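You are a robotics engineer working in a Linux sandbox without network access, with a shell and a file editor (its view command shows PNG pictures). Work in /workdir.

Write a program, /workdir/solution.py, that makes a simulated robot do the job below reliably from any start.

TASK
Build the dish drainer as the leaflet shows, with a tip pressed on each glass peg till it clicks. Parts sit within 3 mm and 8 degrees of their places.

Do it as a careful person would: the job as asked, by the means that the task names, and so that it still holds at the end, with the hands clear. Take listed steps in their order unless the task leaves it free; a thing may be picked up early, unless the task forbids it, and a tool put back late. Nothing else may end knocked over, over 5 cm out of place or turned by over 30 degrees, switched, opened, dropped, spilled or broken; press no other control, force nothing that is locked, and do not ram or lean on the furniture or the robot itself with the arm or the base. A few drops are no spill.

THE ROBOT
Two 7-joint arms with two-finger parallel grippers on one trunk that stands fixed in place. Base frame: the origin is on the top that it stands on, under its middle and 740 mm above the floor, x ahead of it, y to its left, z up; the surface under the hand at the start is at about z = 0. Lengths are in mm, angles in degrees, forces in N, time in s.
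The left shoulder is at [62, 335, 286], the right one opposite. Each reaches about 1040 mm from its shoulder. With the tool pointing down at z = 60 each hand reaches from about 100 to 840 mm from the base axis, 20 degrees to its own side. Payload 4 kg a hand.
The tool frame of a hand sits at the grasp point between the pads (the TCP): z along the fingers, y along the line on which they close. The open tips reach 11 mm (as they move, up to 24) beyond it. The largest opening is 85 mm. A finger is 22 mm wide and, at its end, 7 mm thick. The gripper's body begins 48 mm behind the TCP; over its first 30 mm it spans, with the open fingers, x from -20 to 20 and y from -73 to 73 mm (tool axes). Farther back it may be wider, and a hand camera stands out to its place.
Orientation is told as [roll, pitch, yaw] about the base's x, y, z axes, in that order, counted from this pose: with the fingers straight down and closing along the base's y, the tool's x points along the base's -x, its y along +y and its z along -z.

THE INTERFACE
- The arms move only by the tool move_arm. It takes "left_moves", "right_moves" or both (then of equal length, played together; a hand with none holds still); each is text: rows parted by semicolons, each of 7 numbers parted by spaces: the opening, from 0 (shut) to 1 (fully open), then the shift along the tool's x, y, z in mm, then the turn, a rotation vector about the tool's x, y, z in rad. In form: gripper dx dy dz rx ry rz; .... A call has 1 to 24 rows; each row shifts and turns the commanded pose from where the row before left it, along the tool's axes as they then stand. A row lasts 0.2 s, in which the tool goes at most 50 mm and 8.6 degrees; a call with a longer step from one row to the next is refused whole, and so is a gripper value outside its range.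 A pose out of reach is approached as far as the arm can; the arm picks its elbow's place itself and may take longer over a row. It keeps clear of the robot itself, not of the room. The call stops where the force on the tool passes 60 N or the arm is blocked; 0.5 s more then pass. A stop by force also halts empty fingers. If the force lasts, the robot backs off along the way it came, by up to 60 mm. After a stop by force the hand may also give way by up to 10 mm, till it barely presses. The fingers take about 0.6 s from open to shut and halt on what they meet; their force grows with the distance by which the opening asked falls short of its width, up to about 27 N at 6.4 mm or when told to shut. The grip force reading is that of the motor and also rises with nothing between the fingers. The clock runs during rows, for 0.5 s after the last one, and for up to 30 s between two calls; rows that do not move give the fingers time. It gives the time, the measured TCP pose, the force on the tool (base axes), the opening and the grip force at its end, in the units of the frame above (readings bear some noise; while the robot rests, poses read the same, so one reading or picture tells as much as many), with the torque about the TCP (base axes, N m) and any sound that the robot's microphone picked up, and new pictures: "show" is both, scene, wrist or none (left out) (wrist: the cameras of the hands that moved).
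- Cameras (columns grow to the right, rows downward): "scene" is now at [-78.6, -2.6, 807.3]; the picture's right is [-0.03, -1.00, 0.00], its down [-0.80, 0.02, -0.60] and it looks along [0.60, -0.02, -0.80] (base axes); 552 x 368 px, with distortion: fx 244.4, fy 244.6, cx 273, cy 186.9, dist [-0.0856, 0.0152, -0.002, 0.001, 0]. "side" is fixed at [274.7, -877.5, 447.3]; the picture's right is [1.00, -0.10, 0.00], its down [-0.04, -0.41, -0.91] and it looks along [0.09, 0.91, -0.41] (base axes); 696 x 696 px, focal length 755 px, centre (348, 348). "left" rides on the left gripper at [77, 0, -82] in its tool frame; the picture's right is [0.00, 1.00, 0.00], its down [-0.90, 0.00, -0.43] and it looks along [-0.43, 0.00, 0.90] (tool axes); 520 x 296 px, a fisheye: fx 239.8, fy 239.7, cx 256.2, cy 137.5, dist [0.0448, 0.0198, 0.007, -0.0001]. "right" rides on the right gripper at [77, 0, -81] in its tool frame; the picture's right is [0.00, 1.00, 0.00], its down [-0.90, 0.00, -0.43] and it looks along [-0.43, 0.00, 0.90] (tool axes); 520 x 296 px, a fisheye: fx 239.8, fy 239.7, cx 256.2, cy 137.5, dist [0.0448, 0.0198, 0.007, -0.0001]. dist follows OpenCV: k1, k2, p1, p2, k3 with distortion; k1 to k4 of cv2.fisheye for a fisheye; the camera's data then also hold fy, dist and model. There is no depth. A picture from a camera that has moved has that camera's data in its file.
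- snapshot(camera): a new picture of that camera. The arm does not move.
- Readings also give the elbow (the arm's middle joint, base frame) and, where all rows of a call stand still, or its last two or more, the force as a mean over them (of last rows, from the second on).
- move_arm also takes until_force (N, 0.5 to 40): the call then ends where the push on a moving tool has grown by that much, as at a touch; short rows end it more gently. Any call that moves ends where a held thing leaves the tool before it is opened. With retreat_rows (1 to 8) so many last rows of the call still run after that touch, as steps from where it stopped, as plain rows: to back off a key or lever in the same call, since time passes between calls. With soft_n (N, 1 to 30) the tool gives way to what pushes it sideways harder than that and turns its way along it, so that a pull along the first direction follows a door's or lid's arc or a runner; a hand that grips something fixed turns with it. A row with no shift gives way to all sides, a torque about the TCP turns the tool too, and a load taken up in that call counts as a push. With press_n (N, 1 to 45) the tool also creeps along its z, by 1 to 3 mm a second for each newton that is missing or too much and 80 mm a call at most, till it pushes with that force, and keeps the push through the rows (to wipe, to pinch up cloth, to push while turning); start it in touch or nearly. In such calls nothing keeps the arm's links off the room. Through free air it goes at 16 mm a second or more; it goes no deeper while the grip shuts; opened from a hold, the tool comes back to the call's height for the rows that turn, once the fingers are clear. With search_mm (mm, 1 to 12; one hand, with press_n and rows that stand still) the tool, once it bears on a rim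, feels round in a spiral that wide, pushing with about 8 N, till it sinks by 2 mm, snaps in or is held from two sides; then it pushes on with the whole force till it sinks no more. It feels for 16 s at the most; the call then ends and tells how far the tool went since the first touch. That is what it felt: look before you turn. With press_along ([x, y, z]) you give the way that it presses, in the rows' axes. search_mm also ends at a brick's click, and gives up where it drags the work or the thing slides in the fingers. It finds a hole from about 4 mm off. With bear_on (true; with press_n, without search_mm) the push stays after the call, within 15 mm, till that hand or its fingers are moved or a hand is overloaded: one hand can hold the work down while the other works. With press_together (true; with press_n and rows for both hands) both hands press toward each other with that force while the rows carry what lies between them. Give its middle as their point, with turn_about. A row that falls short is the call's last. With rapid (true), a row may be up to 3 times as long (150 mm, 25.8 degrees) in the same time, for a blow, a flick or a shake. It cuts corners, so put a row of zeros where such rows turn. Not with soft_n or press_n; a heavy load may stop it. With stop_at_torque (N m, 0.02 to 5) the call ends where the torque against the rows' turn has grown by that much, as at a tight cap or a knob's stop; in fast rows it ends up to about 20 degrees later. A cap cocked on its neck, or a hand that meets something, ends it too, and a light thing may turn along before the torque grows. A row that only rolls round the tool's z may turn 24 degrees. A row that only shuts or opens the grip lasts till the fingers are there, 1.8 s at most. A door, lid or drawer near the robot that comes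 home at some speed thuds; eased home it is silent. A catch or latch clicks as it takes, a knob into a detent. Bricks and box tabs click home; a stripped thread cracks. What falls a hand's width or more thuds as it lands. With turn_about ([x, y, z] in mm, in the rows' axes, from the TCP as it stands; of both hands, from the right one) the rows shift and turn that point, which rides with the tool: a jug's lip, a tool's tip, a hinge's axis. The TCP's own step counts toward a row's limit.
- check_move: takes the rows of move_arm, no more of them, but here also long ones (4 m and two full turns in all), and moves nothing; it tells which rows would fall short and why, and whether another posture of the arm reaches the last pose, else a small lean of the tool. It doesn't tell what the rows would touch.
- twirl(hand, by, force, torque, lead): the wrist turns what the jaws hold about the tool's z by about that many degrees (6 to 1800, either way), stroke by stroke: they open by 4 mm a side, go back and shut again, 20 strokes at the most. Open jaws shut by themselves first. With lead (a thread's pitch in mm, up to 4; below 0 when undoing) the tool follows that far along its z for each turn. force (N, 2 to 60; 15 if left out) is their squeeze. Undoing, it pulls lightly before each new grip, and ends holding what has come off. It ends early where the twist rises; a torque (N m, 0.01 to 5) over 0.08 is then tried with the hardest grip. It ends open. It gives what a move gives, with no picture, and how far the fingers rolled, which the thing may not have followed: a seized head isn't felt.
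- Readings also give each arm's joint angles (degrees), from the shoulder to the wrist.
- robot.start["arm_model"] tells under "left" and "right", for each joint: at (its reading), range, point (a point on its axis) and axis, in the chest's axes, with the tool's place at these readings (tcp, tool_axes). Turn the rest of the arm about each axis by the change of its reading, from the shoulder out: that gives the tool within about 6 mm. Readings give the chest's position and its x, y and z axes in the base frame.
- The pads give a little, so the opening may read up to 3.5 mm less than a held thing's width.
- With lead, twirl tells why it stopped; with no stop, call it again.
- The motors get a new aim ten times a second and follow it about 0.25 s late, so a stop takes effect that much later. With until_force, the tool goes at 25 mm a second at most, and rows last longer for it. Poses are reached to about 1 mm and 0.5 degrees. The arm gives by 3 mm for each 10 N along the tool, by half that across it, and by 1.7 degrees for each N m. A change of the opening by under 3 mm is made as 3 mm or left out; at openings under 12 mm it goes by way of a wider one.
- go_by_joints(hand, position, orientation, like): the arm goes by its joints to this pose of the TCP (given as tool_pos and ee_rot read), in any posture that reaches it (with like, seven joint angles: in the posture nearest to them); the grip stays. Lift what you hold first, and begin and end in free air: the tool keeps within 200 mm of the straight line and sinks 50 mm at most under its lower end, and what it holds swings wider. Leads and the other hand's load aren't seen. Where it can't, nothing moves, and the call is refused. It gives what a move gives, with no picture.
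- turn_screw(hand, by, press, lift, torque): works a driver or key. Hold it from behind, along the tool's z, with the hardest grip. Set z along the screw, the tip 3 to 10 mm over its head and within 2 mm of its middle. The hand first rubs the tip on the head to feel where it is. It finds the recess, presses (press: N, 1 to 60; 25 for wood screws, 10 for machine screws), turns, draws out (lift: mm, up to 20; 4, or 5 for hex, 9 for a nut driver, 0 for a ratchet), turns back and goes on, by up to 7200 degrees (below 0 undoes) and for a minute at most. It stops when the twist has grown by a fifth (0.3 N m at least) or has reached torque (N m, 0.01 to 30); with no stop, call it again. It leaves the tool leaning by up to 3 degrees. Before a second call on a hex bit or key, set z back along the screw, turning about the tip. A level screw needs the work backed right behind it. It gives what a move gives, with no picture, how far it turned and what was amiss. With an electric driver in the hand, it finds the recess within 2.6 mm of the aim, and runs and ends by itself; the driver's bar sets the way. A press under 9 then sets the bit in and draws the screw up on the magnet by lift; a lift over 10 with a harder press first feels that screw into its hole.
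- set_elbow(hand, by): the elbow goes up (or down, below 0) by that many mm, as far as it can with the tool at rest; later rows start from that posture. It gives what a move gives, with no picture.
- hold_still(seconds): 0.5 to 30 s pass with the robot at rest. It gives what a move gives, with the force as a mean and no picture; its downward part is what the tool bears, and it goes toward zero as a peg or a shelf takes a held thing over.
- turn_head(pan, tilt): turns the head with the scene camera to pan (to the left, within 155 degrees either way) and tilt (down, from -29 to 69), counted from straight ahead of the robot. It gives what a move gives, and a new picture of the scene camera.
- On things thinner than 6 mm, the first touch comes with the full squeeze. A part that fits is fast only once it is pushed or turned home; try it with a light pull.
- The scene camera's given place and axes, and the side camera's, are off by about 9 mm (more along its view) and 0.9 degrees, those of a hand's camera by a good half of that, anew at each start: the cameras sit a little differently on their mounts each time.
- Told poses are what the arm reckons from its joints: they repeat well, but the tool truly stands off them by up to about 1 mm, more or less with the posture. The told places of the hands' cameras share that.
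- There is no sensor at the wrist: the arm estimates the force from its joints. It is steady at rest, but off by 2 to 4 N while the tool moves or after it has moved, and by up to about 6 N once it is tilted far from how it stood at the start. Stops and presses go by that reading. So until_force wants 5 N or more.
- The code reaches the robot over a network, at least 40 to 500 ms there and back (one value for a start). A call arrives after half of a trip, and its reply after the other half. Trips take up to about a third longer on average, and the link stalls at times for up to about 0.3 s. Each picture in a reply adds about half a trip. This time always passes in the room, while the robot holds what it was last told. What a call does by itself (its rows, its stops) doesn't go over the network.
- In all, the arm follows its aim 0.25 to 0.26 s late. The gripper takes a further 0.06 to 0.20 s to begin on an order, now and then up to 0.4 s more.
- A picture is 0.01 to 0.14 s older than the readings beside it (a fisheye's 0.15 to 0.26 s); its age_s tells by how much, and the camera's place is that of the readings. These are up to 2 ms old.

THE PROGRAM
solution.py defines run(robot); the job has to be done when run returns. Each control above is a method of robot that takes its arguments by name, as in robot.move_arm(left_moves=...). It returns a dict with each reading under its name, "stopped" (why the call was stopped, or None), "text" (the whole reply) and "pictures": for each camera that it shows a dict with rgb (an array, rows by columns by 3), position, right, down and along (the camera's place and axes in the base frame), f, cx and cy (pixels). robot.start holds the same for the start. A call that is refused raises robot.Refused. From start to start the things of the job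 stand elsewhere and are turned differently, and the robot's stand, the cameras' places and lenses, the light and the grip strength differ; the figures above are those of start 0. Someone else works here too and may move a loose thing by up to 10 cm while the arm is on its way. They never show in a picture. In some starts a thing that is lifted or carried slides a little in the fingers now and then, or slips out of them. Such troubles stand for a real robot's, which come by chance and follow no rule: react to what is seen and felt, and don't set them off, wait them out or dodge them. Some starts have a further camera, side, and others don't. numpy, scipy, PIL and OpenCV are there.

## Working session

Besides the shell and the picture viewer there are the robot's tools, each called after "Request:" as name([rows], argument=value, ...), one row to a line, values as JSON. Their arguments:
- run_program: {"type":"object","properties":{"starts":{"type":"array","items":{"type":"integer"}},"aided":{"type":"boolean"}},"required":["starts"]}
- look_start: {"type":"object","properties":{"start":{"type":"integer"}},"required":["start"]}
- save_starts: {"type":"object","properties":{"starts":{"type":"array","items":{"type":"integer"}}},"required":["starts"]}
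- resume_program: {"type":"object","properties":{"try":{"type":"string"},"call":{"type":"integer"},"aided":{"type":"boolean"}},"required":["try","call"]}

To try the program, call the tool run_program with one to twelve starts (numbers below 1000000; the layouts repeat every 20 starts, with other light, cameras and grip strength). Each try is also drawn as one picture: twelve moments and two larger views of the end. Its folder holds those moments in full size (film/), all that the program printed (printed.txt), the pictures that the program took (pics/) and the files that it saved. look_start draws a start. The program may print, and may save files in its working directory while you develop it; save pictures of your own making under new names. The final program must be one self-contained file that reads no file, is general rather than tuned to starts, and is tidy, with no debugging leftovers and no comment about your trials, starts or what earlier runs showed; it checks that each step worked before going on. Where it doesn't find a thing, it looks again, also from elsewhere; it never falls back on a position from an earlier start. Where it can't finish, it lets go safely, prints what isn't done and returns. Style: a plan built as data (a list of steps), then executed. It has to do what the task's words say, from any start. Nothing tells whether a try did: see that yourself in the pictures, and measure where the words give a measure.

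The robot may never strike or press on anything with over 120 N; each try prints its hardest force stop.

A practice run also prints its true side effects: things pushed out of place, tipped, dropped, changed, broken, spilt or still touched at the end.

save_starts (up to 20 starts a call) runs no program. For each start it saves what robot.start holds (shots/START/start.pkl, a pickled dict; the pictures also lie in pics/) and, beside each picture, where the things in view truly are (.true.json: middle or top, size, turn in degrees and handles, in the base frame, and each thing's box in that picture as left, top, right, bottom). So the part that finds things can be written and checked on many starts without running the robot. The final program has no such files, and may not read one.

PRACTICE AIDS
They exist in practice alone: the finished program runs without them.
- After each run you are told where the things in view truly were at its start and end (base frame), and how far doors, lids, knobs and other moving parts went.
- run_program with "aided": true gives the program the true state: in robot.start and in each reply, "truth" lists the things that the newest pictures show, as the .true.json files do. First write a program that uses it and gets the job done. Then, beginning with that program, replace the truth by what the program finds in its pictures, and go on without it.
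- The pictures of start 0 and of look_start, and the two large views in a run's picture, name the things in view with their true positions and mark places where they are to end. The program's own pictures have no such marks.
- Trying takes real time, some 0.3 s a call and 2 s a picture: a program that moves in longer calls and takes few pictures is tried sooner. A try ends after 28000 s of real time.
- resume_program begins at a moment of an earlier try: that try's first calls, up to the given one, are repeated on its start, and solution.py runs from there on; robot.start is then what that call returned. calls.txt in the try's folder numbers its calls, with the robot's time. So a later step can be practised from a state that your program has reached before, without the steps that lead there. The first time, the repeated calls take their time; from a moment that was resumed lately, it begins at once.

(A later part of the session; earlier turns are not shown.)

Request:
run_program(starts=[400,401,402,403,408,410,413,414,425,427,432,436])

```text
start 400: the program ran to its end; ended at 4764 s after 1831 calls; force stops 1, the hardest at 75 N; side effects: none; picture: runs/023_start400/film.png
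truly, at the start (base frame, mm): bamboo rail middle [180.0, 143.0, 11.0], turned 85.0 degrees; bamboo rail middle [292.0, 308.0, 22.0], turned -90.0 degrees; plate hoop middle [415.0, 392.0, 60.0], turned -90.0 degrees; plate hoop middle [415.0, 358.0, 60.0], turned -90.0 degrees; plate hoop middle [415.0, 324.0, 60.0], turned -90.0 degrees; plate hoop middle [415.0, 290.0, 60.0], turned -90.0 degrees; plate hoop middle [415.0, 256.0, 60.0], turned -90.0 degrees; plate hoop middle [415.0, 222.0, 60.0], turned -90.0 degrees; glass peg middle [463.0, -190.0, 60.0], turned -90.0 degrees; glass peg middle [463.0, -237.0, 60.0], turned -90.0 degrees; glass peg middle [463.0, -284.0, 60.0], turned -90.0 degrees; glass peg middle [463.0, -331.0, 60.0], turned -90.0 degrees; glass peg middle [463.0, -378.0, 60.0], turned -90.0 degrees; cutlery pot middle [372.0, -249.0, 50.0], turned -94.0 degrees; pot divider middle [358.0, -335.0, 58.0], turned -90.0 degrees; peg tip middle [239.0, -427.0, 8.0], turned 2.0 degrees
truly, at the end (base frame, mm): bamboo rail middle [406.0, 52.0, 32.0], turned 90.0 degrees; bamboo rail middle [306.0, 52.0, 32.0], turned -90.0 degrees; plate hoop middle [355.0, 130.0, 70.0], turned -90.0 degrees; plate hoop middle [355.0, 99.0, 70.0], turned -91.0 degrees; plate hoop middle [355.0, 68.0, 70.0], turned -90.0 degrees; plate hoop middle [356.0, 36.0, 70.0], turned -90.0 degrees; plate hoop middle [356.0, 5.0, 70.0], turned -90.0 degrees; plate hoop middle [356.0, -24.0, 70.0], turned -90.0 degrees; glass peg middle [464.0, 138.0, 70.0], turned -31.0 degrees; glass peg middle [464.0, 74.0, 70.0], turned -59.0 degrees; glass peg middle [464.0, 10.0, 70.0], turned -60.0 degrees; glass peg middle [464.0, -54.0, 70.0], turned -59.0 degrees; glass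 peg middle [464.0, -118.0, 70.0], turned -60.0 degrees; cutlery pot middle [356.0, -102.0, 60.0], turned -90.0 degrees; pot divider middle [186.0, 83.0, 4.0], turned 0.0 degrees; peg tip middle [384.0, -90.0, 35.0], turned -48.0 degrees
tip 4: the peg tip slipped out of the right hand
tip 4: the peg tip slipped out of the right hand
divider: the pot divider slipped out of the right hand
divider: no hand gets at a pot divider
divider: no hand gets at a pot divider
divider: no hand gets at a pot divider
divider: no hand gets at a pot divider
divider: no hand gets at a pot divider
divider: the pot divider slipped out of the left hand
divider: no hand gets at a pot divider
divider: no hand gets at a pot divider
divider: no hand gets at a pot divider
divider: things are not as they were last seen round the pot divider
divider: the fingers missed the pot divider
divider: no hand gets at a pot divider
divider: no hand gets at a pot divider
divider: no hand gets at a pot divider
divider: no hand gets at a pot divider
divider: no hand gets at a pot divider
divider: no hand gets at a pot divider
divider: no hand gets at a pot divider
divider: no hand gets at a pot divider
divider: no hand gets at a pot divider
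divider: no hand gets at a pot divider
Not done: tip 5, divider

start 401: the program ran to its end; ended at 1192 s after 627 calls; force stops 0; side effects: none; picture: runs/023_start401/film.png
truly, at the start (base frame, mm): bamboo rail middle [156.0, 157.0, 17.0], turned -59.0 degrees; bamboo rail middle [292.0, 258.0, 22.0], turned -90.0 degrees; plate hoop middle [415.0, 342.0, 60.0], turned -90.0 degrees; plate hoop middle [415.0, 308.0, 60.0], turned -90.0 degrees; plate hoop middle [415.0, 274.0, 60.0], turned -90.0 degrees; plate hoop middle [415.0, 240.0, 60.0], turned -90.0 degrees; plate hoop middle [415.0, 206.0, 60.0], turned -90.0 degrees; plate hoop middle [415.0, 172.0, 60.0], turned -90.0 degrees; glass peg middle [463.0, -240.0, 60.0], turned -90.0 degrees; glass peg middle [463.0, -287.0, 60.0], turned -90.0 degrees; glass peg middle [463.0, -334.0, 60.0], turned -90.0 degrees; glass peg middle [463.0, -381.0, 60.0], turned -90.0 degrees; glass peg middle [463.0, -428.0, 60.0], turned -90.0 degrees; cutlery pot middle [396.0, -291.0, 50.0], turned -5.0 degrees; pot divider middle [358.0, -385.0, 58.0], turned -90.0 degrees; peg tip middle [237.0, -10.0, 21.0], turned 53.0 degrees
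truly, at the end (base frame, mm): bamboo rail middle [306.0, 2.0, 32.0], turned -90.0 degrees; bamboo rail middle [406.0, 2.0, 32.0], turned -90.0 degrees; plate hoop middle [357.0, 81.0, 70.0], turned -90.0 degrees; plate hoop middle [356.0, 47.0, 70.0], turned -90.0 degrees; plate hoop middle [356.0, 18.0, 70.0], turned -90.0 degrees; plate hoop middle [356.0, -13.0, 70.0], turned -90.0 degrees; plate hoop middle [356.0, -44.0, 70.0], turned -90.0 degrees; plate hoop middle [356.0, -75.0, 70.0], turned -90.0 degrees; glass peg middle [464.0, 88.0, 70.0], turned -1.0 degrees; glass peg middle [464.0, 24.0, 70.0], turned -60.0 degrees; glass peg middle [464.0, -40.0, 70.0], turned -60.0 degrees; glass peg middle [464.0, -104.0, 70.0], turned -60.0 degrees; glass peg middle [464.0, -168.0, 70.0], turned -59.0 degrees; cutlery pot middle [357.0, -152.0, 60.0], turned 90.0 degrees; pot divider middle [357.0, -153.0, 72.0], turned -90.0 degrees; peg tip middle [464.0, 88.0, 119.0], turned 54.0 degrees
The dish drainer is built.

start 402: the program ran to its end; ended at 1492 s after 616 calls; force stops 0; side effects: none; picture: runs/023_start402/film.png
truly, at the start (base frame, mm): bamboo rail middle [100.0, 199.0, 18.0], turned -12.0 degrees; bamboo rail middle [242.0, 308.0, 22.0], turned -90.0 degrees; plate hoop middle [365.0, 392.0, 60.0], turned -90.0 degrees; plate hoop middle [365.0, 358.0, 60.0], turned -90.0 degrees; plate hoop middle [365.0, 324.0, 60.0], turned -90.0 degrees; plate hoop middle [365.0, 290.0, 60.0], turned -90.0 degrees; plate hoop middle [365.0, 256.0, 60.0], turned -90.0 degrees; plate hoop middle [365.0, 222.0, 60.0], turned -90.0 degrees; glass peg middle [413.0, -190.0, 60.0], turned -90.0 degrees; glass peg middle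 [413.0, -237.0, 60.0], turned -90.0 degrees; glass peg middle [413.0, -284.0, 60.0], turned -90.0 degrees; glass peg middle [413.0, -331.0, 60.0], turned -90.0 degrees; glass peg middle [413.0, -378.0, 60.0], turned -90.0 degrees; cutlery pot middle [295.0, -221.0, 50.0], turned 177.0 degrees; pot divider middle [308.0, -335.0, 58.0], turned -90.0 degrees; peg tip middle [192.0, -14.0, 21.0], turned 66.0 degrees
truly, at the end (base frame, mm): bamboo rail middle [256.0, 52.0, 32.0], turned -90.0 degrees; bamboo rail middle [356.0, 52.0, 32.0], turned -90.0 degrees; plate hoop middle [305.0, 131.0, 70.0], turned -90.0 degrees; plate hoop middle [306.0, 99.0, 70.0], turned -90.0 degrees; plate hoop middle [306.0, 68.0, 70.0], turned -90.0 degrees; plate hoop middle [305.0, 37.0, 70.0], turned -90.0 degrees; plate hoop middle [306.0, 7.0, 70.0], turned -90.0 degrees; plate hoop middle [306.0, -25.0, 70.0], turned -90.0 degrees; glass peg middle [414.0, 138.0, 70.0], turned 0.0 degrees; glass peg middle [414.0, 74.0, 70.0], turned -60.0 degrees; glass peg middle [414.0, 10.0, 70.0], turned -60.0 degrees; glass peg middle [414.0, -54.0, 70.0], turned -61.0 degrees; glass peg middle [414.0, -118.0, 70.0], turned -61.0 degrees; cutlery pot middle [306.0, -102.0, 60.0], turned -90.0 degrees; pot divider middle [306.0, -103.0, 72.0], turned -90.0 degrees; peg tip middle [414.0, 74.0, 119.0], turned 67.0 degrees
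tip 5: the fingers missed the peg tip
The dish drainer is built.

start 403: the program ran to its end; ended at 1178 s after 580 calls; force stops 0; side effects: none; picture: runs/023_start403/film.png
truly, at the start (base frame, mm): bamboo rail middle [153.0, 609.0, 11.0], turned -76.0 degrees; bamboo rail middle [296.0, 571.0, 22.0], turned -109.0 degrees; plate hoop middle [415.0, 642.0, 60.0], turned -90.0 degrees; plate hoop middle [415.0, 608.0, 60.0], turned -90.0 degrees; plate hoop middle [415.0, 574.0, 60.0], turned -90.0 degrees; plate hoop middle [415.0, 540.0, 60.0], turned -90.0 degrees; plate hoop middle [415.0, 506.0, 60.0], turned -90.0 degrees; plate hoop middle [415.0, 472.0, 60.0], turned -90.0 degrees; glass peg middle [463.0, 60.0, 60.0], turned -90.0 degrees; glass peg middle [463.0, 13.0, 60.0], turned -90.0 degrees; glass peg middle [463.0, -34.0, 60.0], turned -90.0 degrees; glass peg middle [463.0, -81.0, 60.0], turned -90.0 degrees; glass peg middle [463.0, -128.0, 60.0], turned -90.0 degrees; cutlery pot middle [369.0, -9.0, 50.0], turned 92.0 degrees; pot divider middle [358.0, -85.0, 58.0], turned -90.0 degrees; peg tip middle [227.0, -86.0, 21.0], turned -97.0 degrees
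truly, at the end (base frame, mm): bamboo rail middle [305.0, 302.0, 32.0], turned 90.0 degrees; bamboo rail middle [405.0, 302.0, 32.0], turned -90.0 degrees; plate hoop middle [355.0, 378.0, 70.0], turned -90.0 degrees; plate hoop middle [355.0, 349.0, 70.0], turned -91.0 degrees; plate hoop middle [355.0, 318.0, 70.0], turned -90.0 degrees; plate hoop middle [355.0, 287.0, 70.0], turned -90.0 degrees; plate hoop middle [355.0, 255.0, 70.0], turned -90.0 degrees; plate hoop middle [355.0, 223.0, 70.0], turned -90.0 degrees; glass peg middle [464.0, 388.0, 70.0], turned -15.0 degrees; glass peg middle [464.0, 324.0, 70.0], turned -60.0 degrees; glass peg middle [463.0, 260.0, 70.0], turned -60.0 degrees; glass peg middle [464.0, 196.0, 70.0], turned -29.0 degrees; glass peg middle [464.0, 132.0, 70.0], turned -59.0 degrees; cutlery pot middle [356.0, 148.0, 60.0], turned 90.0 degrees; pot divider middle [357.0, 148.0, 72.0], turned -90.0 degrees; peg tip middle [464.0, 196.0, 119.0], turned -37.0 degrees
pot: the cutlery pot slipped out of the left hand
The dish drainer is built.

start 408: the program ran to its end; ended at 1229 s after 603 calls; force stops 0; side effects: none; picture: runs/023_start408/film.png
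truly, at the start (base frame, mm): bamboo rail middle [143.0, 153.0, 17.0], turned -140.0 degrees; bamboo rail middle [292.0, 258.0, 22.0], turned -90.0 degrees; plate hoop middle [415.0, 342.0, 60.0], turned -90.0 degrees; plate hoop middle [415.0, 308.0, 60.0], turned -90.0 degrees; plate hoop middle [415.0, 274.0, 60.0], turned -90.0 degrees; plate hoop middle [415.0, 240.0, 60.0], turned -90.0 degrees; plate hoop middle [415.0, 206.0, 60.0], turned -90.0 degrees; plate hoop middle [415.0, 172.0, 60.0], turned -90.0 degrees; glass peg middle [463.0, -240.0, 60.0], turned -90.0 degrees; glass peg middle [463.0, -287.0, 60.0], turned -90.0 degrees; glass peg middle [463.0, -334.0, 60.0], turned -90.0 degrees; glass peg middle [463.0, -381.0, 60.0], turned -90.0 degrees; glass peg middle [463.0, -428.0, 60.0], turned -90.0 degrees; cutlery pot middle [358.0, -275.0, 50.0], turned -90.0 degrees; pot divider middle [358.0, -385.0, 58.0], turned -90.0 degrees; peg tip middle [183.0, -59.0, 10.0], turned 176.0 degrees
truly, at the end (base frame, mm): bamboo rail middle [306.0, 2.0, 32.0], turned 90.0 degrees; bamboo rail middle [406.0, 2.0, 32.0], turned -90.0 degrees; plate hoop middle [355.0, 80.0, 70.0], turned -90.0 degrees; plate hoop middle [355.0, 50.0, 70.0], turned -90.0 degrees; plate hoop middle [355.0, 16.0, 70.0], turned -90.0 degrees; plate hoop middle [355.0, -12.0, 70.0], turned -90.0 degrees; plate hoop middle [355.0, -43.0, 70.0], turned -90.0 degrees; plate hoop middle [356.0, -74.0, 70.0], turned -90.0 degrees; glass peg middle [464.0, 88.0, 70.0], turned -31.0 degrees; glass peg middle [464.0, 24.0, 70.0], turned -59.0 degrees; glass peg middle [464.0, -40.0, 70.0], turned -61.0 degrees; glass peg middle [464.0, -104.0, 70.0], turned -60.0 degrees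; glass peg middle [464.0, -168.0, 70.0], turned -60.0 degrees; cutlery pot middle [356.0, -152.0, 60.0], turned -90.0 degrees; pot divider middle [357.0, -153.0, 72.0], turned -90.0 degrees; peg tip middle [464.0, 88.0, 119.0], turned 145.0 degrees
tip 2: things are not as they were last seen round the peg tip
tip 3: things are not as they were last seen round the peg tip
The dish drainer is built.

start 410: the program ran to its end; ended at 1463 s after 610 calls; force stops 0; side effects: none; picture: runs/023_start410/film.png
truly, at the start (base frame, mm): bamboo rail middle [156.0, 170.0, 18.0], turned -149.0 degrees; bamboo rail middle [292.0, 158.0, 22.0], turned -90.0 degrees; plate hoop middle [415.0, 242.0, 60.0], turned -90.0 degrees; plate hoop middle [415.0, 208.0, 60.0], turned -90.0 degrees; plate hoop middle [415.0, 174.0, 60.0], turned -90.0 degrees; plate hoop middle [415.0, 140.0, 60.0], turned -90.0 degrees; plate hoop middle [415.0, 106.0, 60.0], turned -90.0 degrees; plate hoop middle [415.0, 72.0, 60.0], turned -90.0 degrees; glass peg middle [463.0, -340.0, 60.0], turned -90.0 degrees; glass peg middle [463.0, -387.0, 60.0], turned -90.0 degrees; glass peg middle [463.0, -434.0, 60.0], turned -90.0 degrees; glass peg middle [463.0, -481.0, 60.0], turned -90.0 degrees; glass peg middle [463.0, -528.0, 60.0], turned -90.0 degrees; cutlery pot middle [312.0, -362.0, 50.0], turned 179.0 degrees; pot divider middle [358.0, -485.0, 58.0], turned -90.0 degrees; peg tip middle [229.0, -89.0, 21.0], turned 129.0 degrees
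truly, at the end (base frame, mm): bamboo rail middle [306.0, -98.0, 32.0], turned 90.0 degrees; bamboo rail middle [406.0, -98.0, 32.0], turned -90.0 degrees; plate hoop middle [355.0, -19.0, 70.0], turned -90.0 degrees; plate hoop middle [355.0, -51.0, 70.0], turned -91.0 degrees; plate hoop middle [355.0, -83.0, 70.0], turned -90.0 degrees; plate hoop middle [355.0, -113.0, 70.0], turned -90.0 degrees; plate hoop middle [355.0, -143.0, 70.0], turned -90.0 degrees; plate hoop middle [355.0, -175.0, 70.0], turned -90.0 degrees; glass peg middle [464.0, -12.0, 70.0], turned -58.0 degrees; glass peg middle [464.0, -76.0, 70.0], turned -60.0 degrees; glass peg middle [464.0, -140.0, 70.0], turned -59.0 degrees; glass peg middle [464.0, -204.0, 70.0], turned -59.0 degrees; glass peg middle [464.0, -268.0, 70.0], turned -60.0 degrees; cutlery pot middle [356.0, -252.0, 60.0], turned -90.0 degrees; pot divider middle [356.0, -253.0, 72.0], turned -90.0 degrees; peg tip middle [464.0, -12.0, 119.0], turned 129.0 degrees
The dish drainer is built.

start 413: the program ran to its end; ended at 1367 s after 627 calls; force stops 0; side effects: none; picture: runs/023_start413/film.png
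truly, at the start (base frame, mm): bamboo rail middle [137.0, 161.0, 11.0], turned 88.0 degrees; bamboo rail middle [292.0, 258.0, 22.0], turned -90.0 degrees; plate hoop middle [415.0, 342.0, 60.0], turned -90.0 degrees; plate hoop middle [415.0, 308.0, 60.0], turned -90.0 degrees; plate hoop middle [415.0, 274.0, 60.0], turned -90.0 degrees; plate hoop middle [415.0, 240.0, 60.0], turned -90.0 degrees; plate hoop middle [415.0, 206.0, 60.0], turned -90.0 degrees; plate hoop middle [415.0, 172.0, 60.0], turned -90.0 degrees; glass peg middle [463.0, -240.0, 60.0], turned -90.0 degrees; glass peg middle [463.0, -287.0, 60.0], turned -90.0 degrees; glass peg middle [463.0, -334.0, 60.0], turned -90.0 degrees; glass peg middle [463.0, -381.0, 60.0], turned -90.0 degrees; glass peg middle [463.0, -428.0, 60.0], turned -90.0 degrees; cutlery pot middle [380.0, -287.0, 50.0], turned -45.0 degrees; pot divider middle [358.0, -385.0, 58.0], turned -90.0 degrees; peg tip middle [142.0, -320.0, 10.0], turned 95.0 degrees
truly, at the end (base frame, mm): bamboo rail middle [305.0, 2.0, 32.0], turned 90.0 degrees; bamboo rail middle [405.0, 2.0, 32.0], turned -90.0 degrees; plate hoop middle [355.0, 80.0, 70.0], turned -90.0 degrees; plate hoop middle [355.0, 47.0, 70.0], turned -90.0 degrees; plate hoop middle [355.0, 18.0, 70.0], turned -90.0 degrees; plate hoop middle [355.0, -15.0, 70.0], turned -90.0 degrees; plate hoop middle [355.0, -44.0, 70.0], turned -90.0 degrees; plate hoop middle [355.0, -76.0, 70.0], turned -91.0 degrees; glass peg middle [464.0, 88.0, 70.0], turned -90.0 degrees; glass peg middle [464.0, 24.0, 70.0], turned -60.0 degrees; glass peg middle [464.0, -41.0, 70.0], turned -90.0 degrees; glass peg middle [463.0, -105.0, 70.0], turned -90.0 degrees; glass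 peg middle [463.0, -169.0, 70.0], turned -30.0 degrees; cutlery pot middle [356.0, -152.0, 60.0], turned -90.0 degrees; pot divider middle [355.0, -151.0, 72.0], turned -90.0 degrees; peg tip middle [463.0, -169.0, 119.0], turned 156.0 degrees
tip 2: things are not as they were last seen round the peg tip
tip 5: the peg tip did not touch where it should
The dish drainer is built.

start 414: the program ran to its end; ended at 1280 s after 653 calls; force stops 0; side effects: none; picture: runs/023_start414/film.png
truly, at the start (base frame, mm): bamboo rail middle [154.0, 579.0, 17.0], turned -50.0 degrees; bamboo rail middle [299.0, 643.0, 22.0], turned 104.0 degrees; plate hoop middle [415.0, 642.0, 60.0], turned -90.0 degrees; plate hoop middle [415.0, 607.0, 60.0], turned -90.0 degrees; plate hoop middle [415.0, 573.0, 60.0], turned -90.0 degrees; plate hoop middle [415.0, 539.0, 60.0], turned -90.0 degrees; plate hoop middle [415.0, 505.0, 60.0], turned -90.0 degrees; plate hoop middle [415.0, 471.0, 60.0], turned -90.0 degrees; glass peg middle [463.0, 60.0, 60.0], turned -90.0 degrees; glass peg middle [463.0, 13.0, 60.0], turned -90.0 degrees; glass peg middle [463.0, -34.0, 60.0], turned -90.0 degrees; glass peg middle [463.0, -81.0, 60.0], turned -90.0 degrees; glass peg middle [463.0, -128.0, 60.0], turned -90.0 degrees; cutlery pot middle [387.0, 18.0, 50.0], turned 72.0 degrees; pot divider middle [358.0, -85.0, 58.0], turned -90.0 degrees; peg tip middle [174.0, 172.0, 10.0], turned 117.0 degrees
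truly, at the end (base frame, mm): bamboo rail middle [305.0, 302.0, 32.0], turned 90.0 degrees; bamboo rail middle [405.0, 302.0, 32.0], turned -90.0 degrees; plate hoop middle [355.0, 378.0, 70.0], turned -90.0 degrees; plate hoop middle [355.0, 349.0, 70.0], turned -90.0 degrees; plate hoop middle [355.0, 317.0, 70.0], turned -91.0 degrees; plate hoop middle [354.0, 287.0, 70.0], turned -90.0 degrees; plate hoop middle [354.0, 255.0, 70.0], turned -91.0 degrees; plate hoop middle [354.0, 223.0, 70.0], turned -90.0 degrees; glass peg middle [464.0, 387.0, 70.0], turned -31.0 degrees; glass peg middle [463.0, 323.0, 70.0], turned -31.0 degrees; glass peg middle [463.0, 259.0, 70.0], turned -60.0 degrees; glass peg middle [462.0, 195.0, 70.0], turned -31.0 degrees; glass peg middle [462.0, 131.0, 70.0], turned -91.0 degrees; cutlery pot middle [355.0, 147.0, 60.0], turned 90.0 degrees; pot divider middle [355.0, 147.0, 72.0], turned -90.0 degrees; peg tip middle [464.0, 387.0, 119.0], turned 146.0 degrees
tip 5: no hand gets at a peg tip
The dish drainer is built.

start 425: the program ran to its end; ended at 1446 s after 653 calls; force stops 0; side effects: none; picture: runs/023_start425/film.png
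truly, at the start (base frame, mm): bamboo rail middle [141.0, 185.0, 18.0], turned 166.0 degrees; bamboo rail middle [292.0, 258.0, 22.0], turned -90.0 degrees; plate hoop middle [415.0, 342.0, 60.0], turned -90.0 degrees; plate hoop middle [415.0, 308.0, 60.0], turned -90.0 degrees; plate hoop middle [415.0, 274.0, 60.0], turned -90.0 degrees; plate hoop middle [415.0, 240.0, 60.0], turned -90.0 degrees; plate hoop middle [415.0, 206.0, 60.0], turned -90.0 degrees; plate hoop middle [415.0, 172.0, 60.0], turned -90.0 degrees; glass peg middle [463.0, -240.0, 60.0], turned -90.0 degrees; glass peg middle [463.0, -287.0, 60.0], turned -90.0 degrees; glass peg middle [463.0, -334.0, 60.0], turned -90.0 degrees; glass peg middle [463.0, -381.0, 60.0], turned -90.0 degrees; glass peg middle [463.0, -428.0, 60.0], turned -90.0 degrees; cutlery pot middle [358.0, -275.0, 50.0], turned -90.0 degrees; pot divider middle [358.0, -385.0, 58.0], turned -90.0 degrees; peg tip middle [199.0, -97.0, 8.0], turned -90.0 degrees
truly, at the end (base frame, mm): bamboo rail middle [306.0, 2.0, 32.0], turned 90.0 degrees; bamboo rail middle [406.0, 3.0, 32.0], turned -90.0 degrees; plate hoop middle [355.0, 78.0, 70.0], turned -90.0 degrees; plate hoop middle [355.0, 49.0, 70.0], turned -90.0 degrees; plate hoop middle [356.0, 18.0, 70.0], turned -90.0 degrees; plate hoop middle [356.0, -15.0, 70.0], turned -90.0 degrees; plate hoop middle [356.0, -44.0, 70.0], turned -90.0 degrees; plate hoop middle [356.0, -77.0, 70.0], turned -90.0 degrees; glass peg middle [464.0, 88.0, 70.0], turned -91.0 degrees; glass peg middle [464.0, 24.0, 70.0], turned -59.0 degrees; glass peg middle [464.0, -40.0, 70.0], turned -59.0 degrees; glass peg middle [464.0, -104.0, 70.0], turned -59.0 degrees; glass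 peg middle [464.0, -168.0, 70.0], turned -30.0 degrees; cutlery pot middle [356.0, -152.0, 60.0], turned -90.0 degrees; pot divider middle [356.0, -153.0, 72.0], turned -90.0 degrees; peg tip middle [464.0, -168.0, 119.0], turned -123.0 degrees
tip 1: the left arm has no free way to its goal
tip 4: the peg tip did not touch where it should
The dish drainer is built.

start 427: the program crashed; ended at 1658 s after 766 calls; force stops 0; side effects: none; picture: runs/023_start427/film.png
truly, at the start (base frame, mm): bamboo rail middle [196.0, 384.0, 22.0], turned -84.0 degrees; bamboo rail middle [247.0, 433.0, 22.0], turned -89.0 degrees; plate hoop middle [365.0, 442.0, 60.0], turned -90.0 degrees; plate hoop middle [365.0, 408.0, 60.0], turned -90.0 degrees; plate hoop middle [365.0, 374.0, 60.0], turned -90.0 degrees; plate hoop middle [365.0, 340.0, 60.0], turned -90.0 degrees; plate hoop middle [365.0, 306.0, 60.0], turned -90.0 degrees; plate hoop middle [365.0, 272.0, 60.0], turned -90.0 degrees; glass peg middle [413.0, -140.0, 60.0], turned -90.0 degrees; glass peg middle [413.0, -187.0, 60.0], turned -90.0 degrees; glass peg middle [413.0, -234.0, 60.0], turned -90.0 degrees; glass peg middle [413.0, -281.0, 60.0], turned -90.0 degrees; glass peg middle [413.0, -328.0, 60.0], turned -90.0 degrees; cutlery pot middle [240.0, -378.0, 47.0], turned -35.0 degrees; pot divider middle [308.0, -285.0, 58.0], turned -90.0 degrees; peg tip middle [104.0, 143.0, 10.0], turned -47.0 degrees
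truly, at the end (base frame, mm): bamboo rail middle [355.0, 101.0, 32.0], turned -90.0 degrees; bamboo rail middle [255.0, 102.0, 32.0], turned -90.0 degrees; plate hoop middle [305.0, 179.0, 70.0], turned -91.0 degrees; plate hoop middle [305.0, 148.0, 70.0], turned -91.0 degrees; plate hoop middle [305.0, 118.0, 70.0], turned -91.0 degrees; plate hoop middle [305.0, 87.0, 70.0], turned -91.0 degrees; plate hoop middle [305.0, 56.0, 70.0], turned -91.0 degrees; plate hoop middle [305.0, 26.0, 70.0], turned -91.0 degrees; glass peg middle [464.0, 213.0, 7.0], turned -179.0 degrees; glass peg middle [414.0, 123.0, 70.0], turned -90.0 degrees; glass peg middle [413.0, 60.0, 70.0], turned -88.0 degrees; glass peg middle [413.0, -5.0, 70.0], turned -61.0 degrees; glass peg middle [413.0, -69.0, 70.0], turned -61.0 degrees; cutlery pot middle [305.0, -52.0, 60.0], turned -90.0 degrees; pot divider middle [305.0, -52.0, 72.0], turned -90.0 degrees; peg tip middle [414.0, 123.0, 119.0], turned -106.0 degrees
tip 5: the fingers missed the peg tip
rail 1: the bamboo rail slipped out of the right hand
hoop 2: the plate hoop slipped out of the left hand
hoop 5: the plate hoop slipped out of the left hand
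the glass peg is not seen seated
Traceback (most recent call last):
  File "solution.py", line 2260, in run
    builder.review()
    ~~~~~~~~~~~~~~^^
  File "solution.py", line 2218, in review
    self.lookout.verify(part, views)
    ~~~~~~~~~~~~~~~~~~~^^^^^^^^^^^^^
  File "solution.py", line 1746, in verify
    off = views and self.scene.misfit(part, views)
                    ~~~~~~~~~~~~~~~~~^^^^^^^^^^^^^
  File "solution.py", line 1071, in misfit
    goal = self.goal(part.slot)
  File "solution.py", line 1100, in goal
    due = [self.kit.T @ host.slot.place for host in hosts]
                        ^^^^^^^^^
AttributeError: 'NoneType' object has no attribute 'slot'

start 432: the program ran to its end; ended at 1159 s after 584 calls; force stops 0; side effects: none; picture: runs/023_start432/film.png
truly, at the start (base frame, mm): bamboo rail middle [182.0, 155.0, 19.0], turned 46.0 degrees; bamboo rail middle [292.0, 158.0, 22.0], turned -90.0 degrees; plate hoop middle [415.0, 242.0, 60.0], turned -90.0 degrees; plate hoop middle [415.0, 208.0, 60.0], turned -90.0 degrees; plate hoop middle [415.0, 174.0, 60.0], turned -90.0 degrees; plate hoop middle [415.0, 140.0, 60.0], turned -90.0 degrees; plate hoop middle [415.0, 106.0, 60.0], turned -90.0 degrees; plate hoop middle [415.0, 72.0, 60.0], turned -90.0 degrees; glass peg middle [463.0, -340.0, 60.0], turned -90.0 degrees; glass peg middle [463.0, -387.0, 60.0], turned -90.0 degrees; glass peg middle [463.0, -434.0, 60.0], turned -90.0 degrees; glass peg middle [463.0, -481.0, 60.0], turned -90.0 degrees; glass peg middle [463.0, -528.0, 60.0], turned -90.0 degrees; cutlery pot middle [305.0, -452.0, 50.0], turned 7.0 degrees; pot divider middle [358.0, -485.0, 58.0], turned -90.0 degrees; peg tip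 middle [158.0, -372.0, 10.0], turned -169.0 degrees
truly, at the end (base frame, mm): bamboo rail middle [306.0, -98.0, 32.0], turned -90.0 degrees; bamboo rail middle [406.0, -98.0, 32.0], turned -90.0 degrees; plate hoop middle [356.0, -21.0, 70.0], turned -90.0 degrees; plate hoop middle [356.0, -50.0, 70.0], turned -90.0 degrees; plate hoop middle [355.0, -81.0, 70.0], turned -90.0 degrees; plate hoop middle [355.0, -114.0, 70.0], turned -90.0 degrees; plate hoop middle [356.0, -144.0, 70.0], turned -91.0 degrees; plate hoop middle [355.0, -175.0, 70.0], turned -91.0 degrees; glass peg middle [464.0, -12.0, 70.0], turned -91.0 degrees; glass peg middle [464.0, -76.0, 70.0], turned -92.0 degrees; glass peg middle [464.0, -140.0, 70.0], turned -91.0 degrees; glass peg middle [464.0, -204.0, 70.0], turned -90.0 degrees; glass peg middle [464.0, -268.0, 70.0], turned -30.0 degrees; cutlery pot middle [356.0, -252.0, 60.0], turned 90.0 degrees; pot divider middle [356.0, -253.0, 72.0], turned -90.0 degrees; peg tip middle [464.0, -76.0, 119.0], turned -171.0 degrees
The dish drainer is built.

start 436: the program ran to its end; ended at 1640 s after 715 calls; force stops 0; side effects: none; picture: runs/023_start436/film.png
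truly, at the start (base frame, mm): bamboo rail middle [177.0, 187.0, 11.0], turned 98.0 degrees; bamboo rail middle [287.0, 462.0, 22.0], turned -82.0 degrees; plate hoop middle [415.0, 442.0, 60.0], turned -90.0 degrees; plate hoop middle [415.0, 408.0, 60.0], turned -90.0 degrees; plate hoop middle [415.0, 374.0, 60.0], turned -90.0 degrees; plate hoop middle [415.0, 340.0, 60.0], turned -90.0 degrees; plate hoop middle [415.0, 306.0, 60.0], turned -90.0 degrees; plate hoop middle [415.0, 272.0, 60.0], turned -90.0 degrees; glass peg middle [463.0, -140.0, 60.0], turned -90.0 degrees; glass peg middle [463.0, -187.0, 60.0], turned -90.0 degrees; glass peg middle [463.0, -234.0, 60.0], turned -90.0 degrees; glass peg middle [463.0, -281.0, 60.0], turned -90.0 degrees; glass peg middle [463.0, -328.0, 60.0], turned -90.0 degrees; cutlery pot middle [317.0, -185.0, 50.0], turned -1.0 degrees; pot divider middle [358.0, -285.0, 58.0], turned -90.0 degrees; peg tip middle [179.0, -150.0, 10.0], turned -153.0 degrees
truly, at the end (base frame, mm): bamboo rail middle [404.0, 101.0, 32.0], turned 90.0 degrees; bamboo rail middle [305.0, 102.0, 32.0], turned -90.0 degrees; plate hoop middle [355.0, 178.0, 70.0], turned -91.0 degrees; plate hoop middle [355.0, 147.0, 70.0], turned -91.0 degrees; plate hoop middle [354.0, 117.0, 70.0], turned -91.0 degrees; plate hoop middle [354.0, 85.0, 70.0], turned -91.0 degrees; plate hoop middle [354.0, 54.0, 70.0], turned -91.0 degrees; plate hoop middle [354.0, 23.0, 70.0], turned -91.0 degrees; glass peg middle [464.0, 186.0, 70.0], turned 0.0 degrees; glass peg middle [463.0, 122.0, 70.0], turned -91.0 degrees; glass peg middle [463.0, 58.0, 70.0], turned -92.0 degrees; glass peg middle [462.0, -6.0, 70.0], turned -60.0 degrees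; glass peg middle [461.0, -70.0, 70.0], turned -59.0 degrees; cutlery pot middle [354.0, -53.0, 60.0], turned 90.0 degrees; pot divider middle [354.0, -53.0, 72.0], turned -90.0 degrees; peg tip middle [461.0, -70.0, 119.0], turned -177.0 degrees
peg 1: the glass peg is not seen seated
The dish drainer is built.
```

```bash
cd /workdir && md5sum solution.py && ls runs/023_start400 runs/023_start427 && ls runs/023_start400/pics | wc -l && ls runs/023_start400/film runs/023_start427/film && head -c 600 runs/023_start400/calls.txt && cat dev.py
```

```text
a0e2c378b5c4682fa51c2a6f80429713  solution.py
runs/023_start400:
calls.txt
film
film.png
pics
printed.txt
solution.py

runs/023_start427:
calls.txt
film
film.png
pics
printed.txt
solution.py
1006
runs/023_start400/film:
00_0s.png
01_183s.png
02_527s.png
03_719s.png
04_1168s.png
05_1423s.png
06_1772s.png
07_2426s.png
08_3146s.png
09_3676s.png
10_4293s.png
11_4764s.png

runs/023_start427/film:
00_0s.png
01_90s.png
02_153s.png
03_279s.png
04_458s.png
05_658s.png
06_732s.png
07_936s.png
08_1151s.png
09_1292s.png
10_1439s.png
11_1658s.png
1 1.2 s turn_head
2 16.0 s go_by_joints
3 27.0 s go_by_joints
4 28.0 s move_arm
5 31.8 s go_by_joints
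6 32.9 s move_arm
7 37.9 s go_by_joints
8 38.9 s move_arm
9 42.8 s go_by_joints
10 43.9 s move_arm
11 51.0 s go_by_joints
12 53.1 s go_by_joints
13 55.6 s go_by_joints
14 58.0 s go_by_joints
15 59.0 s move_arm
16 62.3 s go_by_joints
17 63.3 s move_arm
18 68.0 s go_by_joints
19 69.0 s move_arm
20 74.2 s go_by_joints
21 75.2 s move_arm
22 94.8 s go_by_joints
23 95.8 s move_arm
24 101.4 s go_by_joints
25 102.5 s move_arm
26 105.5 s turn_head
27 107.7 s move_arm
28 110.8 s go_by_joints
29 111.8 s import pickle,sys,glob,time,json
for f in sorted(glob.glob('/workdir/src/[a-y]_*.py')): exec(compile(open(f).read(),f,'exec'))
np.set_printoptions(suppress=True,linewidth=200,precision=2)
def six(T): v=twist_of(T); return np.r_[v[:3],np.degrees(v[3:])].round(2)
def draw(groups,s=2,flip=True):
    v=groups[0].view; im=cv2.resize(v.rgb[:,:,::-1],None,fx=s,fy=s,interpolation=cv2.INTER_CUBIC)
    for e in groups:
        if e.view is not v: continue
        for p,ok in zip(v.pixels(e.points()),e.confirmed()):
            x,y=((p+.5)*s-.5).round().astype(int); im[max(y,0):y+2,max(x,0):x+2]=(0,255,0) if ok else (0,0,255)
    return np.ascontiguousarray(im[::-1,::-1]) if flip and v.fisheye else im
def montage(ims,cols,name='v/m.png'):
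    H=max(i.shape[0] for i in ims);W=max(i.shape[1] for i in ims)
    ims=[np.pad(i,((0,H-i.shape[0]),(0,W-i.shape[1]),(0,0))) for i in ims]
    while len(ims)%cols: ims.append(ims[0]*0)
    cv2.imwrite(name,np.vstack([np.hstack(ims[i:i+cols]) for i in range(0,len(ims),cols)]))
def byview(groups):
    d={}
    for e in groups: d.setdefault(id(e.view),[]).append(e)
    return list(d.values())
class FR:
    class Refused(Exception): pass
def fake(s):
    r=FR(); r.start=pickle.load(open(f'shots/{s}/start.pkl','rb')); return Rig(r)
def truth(s):
    return list({(t['name'],tuple(t['centre'])):t for f in glob.glob(f'shots/{s}/pics/*.true.json') for t in json.load(open(f))['things']}.values())
def paint(view,bodies,s=2,flip=True):
    im=cv2.resize(view.rgb[:,:,::-1],None,fx=s,fy=s,interpolation=cv2.INTER_CUBIC); eye=view.T[:3,3]
    for b in bodies:
        m=b.model.at(chained(b.chain)); P=m.outline(eye,.6/s/view.focal[0]*2)[0]
        P=P[m.cast(eye,unit(P-eye))[0]>np.linalg.norm(P-eye,axis=1)-.5]; px=view.pixels(P); px=((px[view.inside(px,0)]+.5)*s-.5).round().astype(int)
        im[px[:,1],px[:,0]]=(255,0,255)
    return np.ascontiguousarray(im[::-1,::-1]) if flip and view.fisheye else im
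def desc(p):
    T=p.T; return f"{p.kind.name.split()[-1]}{p.middle.round(1).tolist()} tilt{np.degrees(np.arccos(T[2,2].clip(-1,1))):.0f} yaw{np.degrees(np.arctan2(T[1,1],T[0,1]))-90:.0f} d{p.seen_from:.0f} L{p.lead:.2f}"
KN={k.name:k for k in KINDS}
class Run:
    """replays the saved views of a run"""
    def __init__(s,run):
        s.run=run if '/' in run else 'runs/'+run; r=FR(); r.start=pickle.load(open(s.run+'/start.pkl','rb')); s.rig=Rig(r); s.scene=Scene(s.rig); s.truth=r.start.get('truth')
        s.n=len(glob.glob(s.run+'/views/*.pkl')); s.mover=Mover(s.rig,s.scene); s.lookout=Lookout(s.rig,s.scene,s.mover)
        s.rig.call=lambda *a,**k:None
    def raw(s,i): return pickle.load(open(f'{s.run}/views/{i}.pkl','rb'))
    def part(s,p):
        ch=[]
        for T,E,sp in p['chain']: f=Frame(E); f.T=T; f.spread=sp; ch.append(f)
        q=Part(KN[p['kind']],ch,p['seen'],p['standing']); q.slot=p['slot'] and next(x for x in PLAN if x.name==p['slot']); q.home=p.get('home',True); q.lead=p.get('lead',q.lead); q.inspected=p.get('inspected',False); q.fast=p.get('fast',True); return q
    def view(s,i,state=True):
        d=s.raw(i); s.rig.reading=dict(d['reading'],pictures={d['cam']:d['pic']}); arm=[a for a in s.rig.arms if a.name==d['cam']][0]; s.arm=arm; s.d=d
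        if state:
            for a in s.rig.arms: a.error=d['error'][a.name]; a.load=None
            arm.mount=Frame(d['mount']); s.scene.kit=Frame(d['kit']); s.scene.parts=[s.part(p) for p in d['parts']]; s.scene.clutter=d['clutter']
            arm.load=s.part(d['load']) if d['load'] else None; arm.job=d['grasp'] and Job(None,Grasp(*d['grasp']),None,None,0); arm.held_width=d.get('held') or arm.opening
        v=arm.look(); v.number=i; return v
    def calibrated(s):
        try: kit,mounts,errors=pickle.load(open(s.run+'/cal.pkl','rb'))
        except FileNotFoundError:
            s.scene.kit=Frame(s.raw(0)['kit'])
            for k,arm in enumerate(s.rig.arms):
                vs=[s.view(i,False) for i in range(4*k,4*k+4)]; assert s.lookout.fit_camera(arm,vs,k==0)
            kit,mounts,errors=s.scene.kit.T,[a.mount.T for a in s.rig.arms],[a.error for a in s.rig.arms]; pickle.dump((kit,mounts,errors),open(s.run+'/cal.pkl','wb'))
        s.scene.kit=Frame(kit); s.scene.parts=s.scene.stocked()
        for a,m,e in zip(s.rig.arms,mounts,errors): a.mount=Frame(m); a.error=e
        return s
def tdesc(T): return ' '.join(f"{t['name'].split()[-1]}{[int(x) for x in t['centre']]}y{t['yaw']:.0f}t{t['tilt']}" for t in T if t['name'] not in('plate hoop','glass peg','pot divider'))
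def around(v,im,point,s,r=(80,60)):
    x,y=((v.size-1-v.pixels(point))*s).astype(int); rx,ry=r[0]*s,r[1]*s; im=np.pad(im,((ry,ry),(rx,rx),(0,0))); x=np.clip(x,0,v.size[0]*s); y=np.clip(y,0,v.size[1]*s); return im[y:y+2*ry,x:x+2*rx]
def near(R,kind,p): return min((q for q in R.scene.parts if q.kind is kind),key=lambda q:np.linalg.norm(q.middle-p))
def reading_at(R,n):
    txt=open(R.run+'/replies.txt').read().split(f'--- {n} ')[1].split('\n--- ')[0]; rd=dict(R.rig.reading)
    for l in txt.split('\n'):
        k,_,x=l.partition(': ')
        if k in rd and k!='text':
            try: rd[k]=eval(x)
            except Exception: pass
    R.rig.reading=rd
    for a in R.rig.arms: a.steady=a.told
    return txt.split('\n')[0]
def tc(T): return f"{T[:3,3].round().tolist()} tilt{np.degrees(np.arccos(-T[2,2].clip(-1,1))):.0f} cam{np.degrees(np.arctan2(T[1,0],T[0,0])):.0f}"
```

View /workdir/runs/023_start427/film.png

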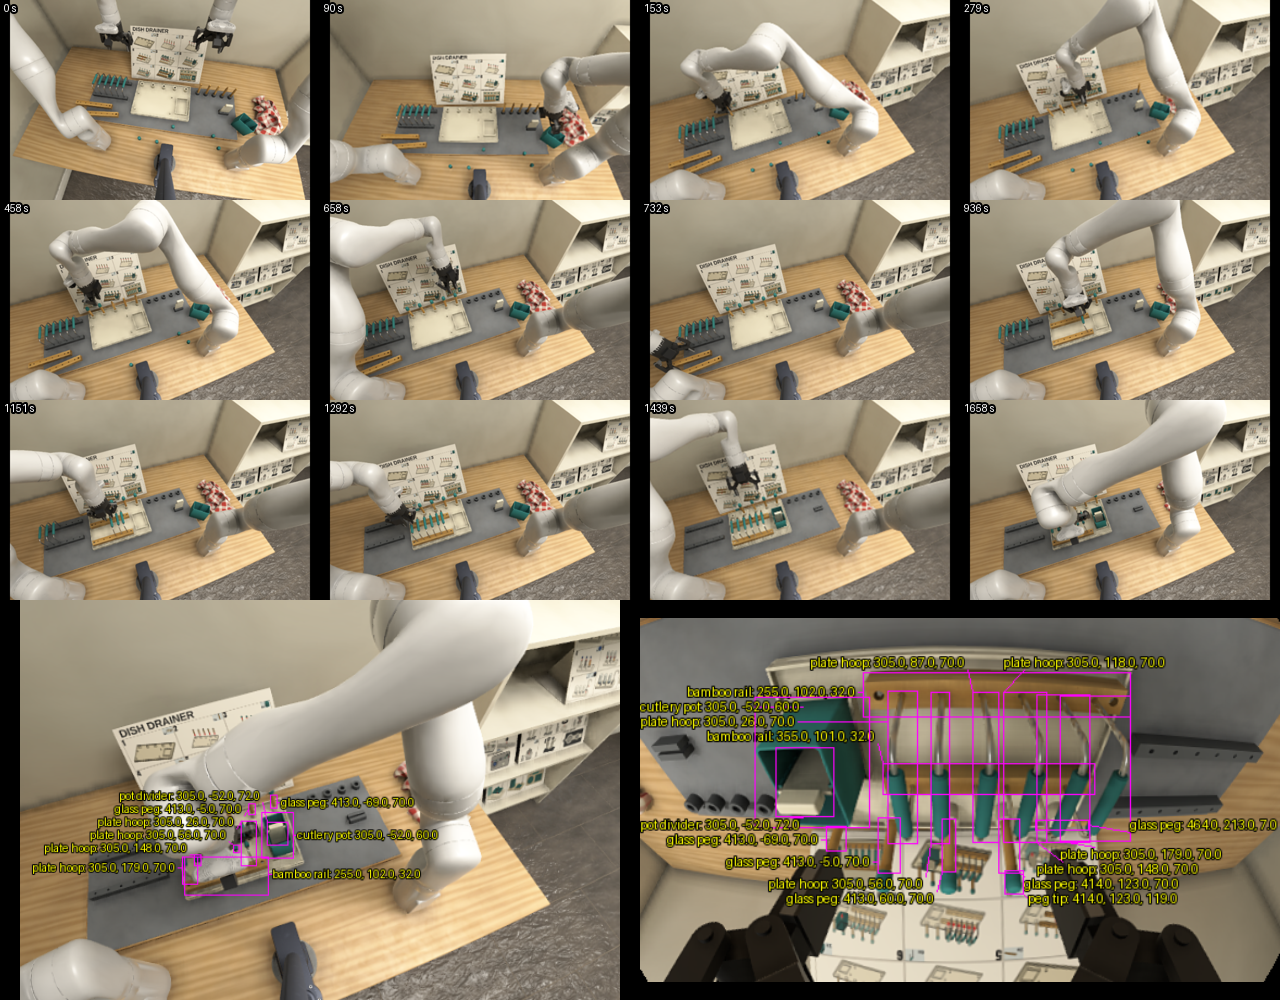

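```bash
cd /workdir && ls runs/023_start427/pics | head -8; ls runs/023_start427/pics | wc -l; ls runs/023_start427/pics/*.png | xargs -n1 basename | tr '\n' ' ' | sed 's/.png//g' | cut -c1-3000; cat runs/023_start427/pics/$(ls runs/023_start427/pics | grep json | sed -n 20p)
```

```text
000_left.json
000_left.png
000_right.json
000_right.png
000_scene.json
000_scene.png
000_side.json
000_side.png
394
000_left 000_right 000_scene 000_side 001_scene 006_left 009_left 012_left 015_left 022_right 025_right 028_right 031_right 034_right 038_right 041_right 043_right 046_right 048_scene 054_right 063_right 066_right 074_right 075_scene 079_right 089_right 091_right 099_right 100_scene 104_right 113_right 116_right 124_right 125_scene 129_right 138_right 140_right 148_right 149_scene 153_right 162_right 164_right 172_right 173_scene 178_right 179_scene 184_right 193_right 195_right 199_right 211_right 212_scene 216_right 217_scene 222_right 231_right 233_right 237_right 249_right 250_scene 254_right 262_right 265_right 269_right 279_right 280_scene 287_left 296_left 298_left 302_left 312_left 313_scene 317_left 322_scene 326_scene 332_left 341_left 343_left 347_left 357_left 358_scene 364_right 365_scene 370_right 375_scene 379_right 380_scene 387_left 388_scene 396_right 404_right 406_right 414_right 419_right 420_scene 425_right 433_right 435_right 439_right 444_right 451_right 456_right 457_scene 461_right 469_right 471_right 475_right 479_right 484_right 488_right 495_right 496_scene 501_left 507_scene 510_left 512_left 513_scene 519_right 528_right 530_right 534_right 539_right 543_right 547_right 551_right 555_right 559_right 563_right 567_right 573_right 574_scene 580_left 588_left 590_left 597_left 598_scene 600_left 608_left 610_left 617_left 618_scene 620_left 625_scene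 628_left 629_scene 632_left 640_left 642_left 649_left 650_scene 652_left 660_left 662_left 669_left 670_scene 674_left 682_left 684_left 693_left 697_left 706_left 708_left 712_left 716_left 725_left 728_left 730_left 733_left 735_left 737_left 739_left 741_left 743_left 745_left 747_left 752_left 754_left 756_left 759_left 765_right 767_right 769_right 772_right 774_right 776_right 778_right 782_left 785_left 787_left 790_left 795_left 800_left 802_left 805_right 807_right 809_right 811_right 
{"position": [452.3, -73.9, 203.1], "right": [0.8665, -0.4992, -0.0019], "down": [-0.4499, -0.7826, 0.4302], "along": [-0.2163, -0.3719, -0.9027], "f": 239.8, "cx": 256.2, "cy": 137.5, "fy": 239.7, "dist": [0.0448, 0.0198, 0.007, -0.0001], "model": "fisheye", "age_s": 0.205}
```

View /workdir/runs/023_start400/film.png

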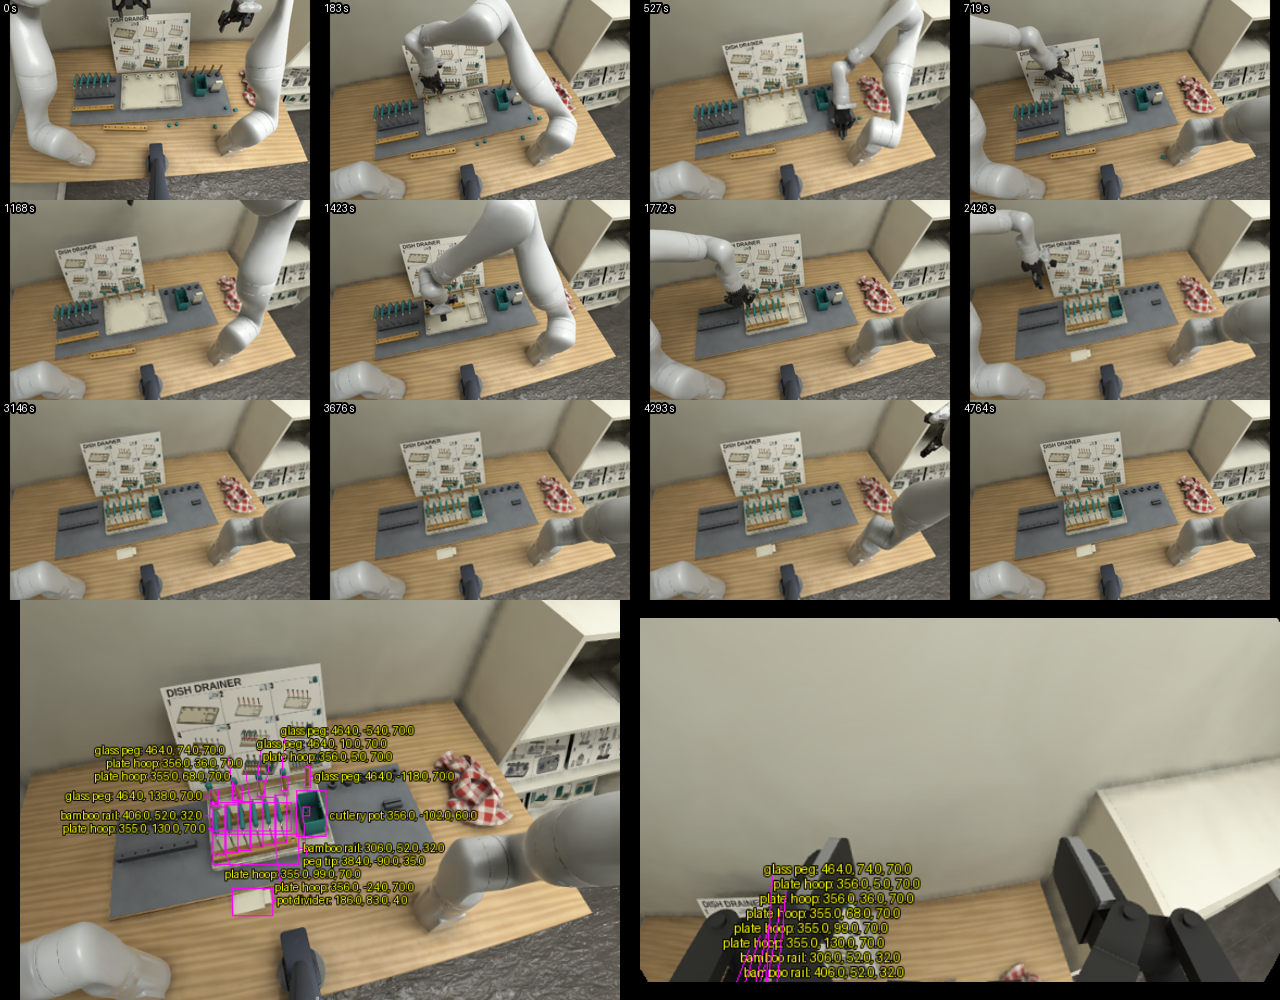

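```bash
cd /workdir && cat > t60.py <<'EOF'
import cv2,sys,glob,numpy as np
def montage(ims,cols,name='v/m.png'):
    H=max(i.shape[0] for i in ims);W=max(i.shape[1] for i in ims)
    ims=[np.pad(i,((0,H-i.shape[0]),(0,W-i.shape[1]),(0,0))) for i in ims]
    while len(ims)%cols: ims.append(ims[0]*0)
    cv2.imwrite(name,np.vstack([np.hstack(ims[i:i+cols]) for i in range(0,len(ims),cols)]))
run=sys.argv[1]; cols=int(sys.argv[2]); ims=[]
for n in sys.argv[3:]:
    f=glob.glob(f'runs/{run}/pics/{int(n):03d}_*.png')[0]; im=cv2.imread(f)
    if 'scene' in f: im=cv2.resize(im[60:270,110:420],None,fx=1.3,fy=1.3,interpolation=cv2.INTER_CUBIC)
    else: im=cv2.resize(np.ascontiguousarray(im[::-1,::-1]),None,fx=.78,fy=.78,interpolation=cv2.INTER_AREA)
    cv2.putText(im,f.split('/')[-1][:-4],(3,14),0,.5,(0,0,255),2); ims.append(im)
montage(ims,cols)
EOF
python3 t60.py 023_start427 3 380 420 457 496 513 574 598 629 650
```

```text
(no output)
```

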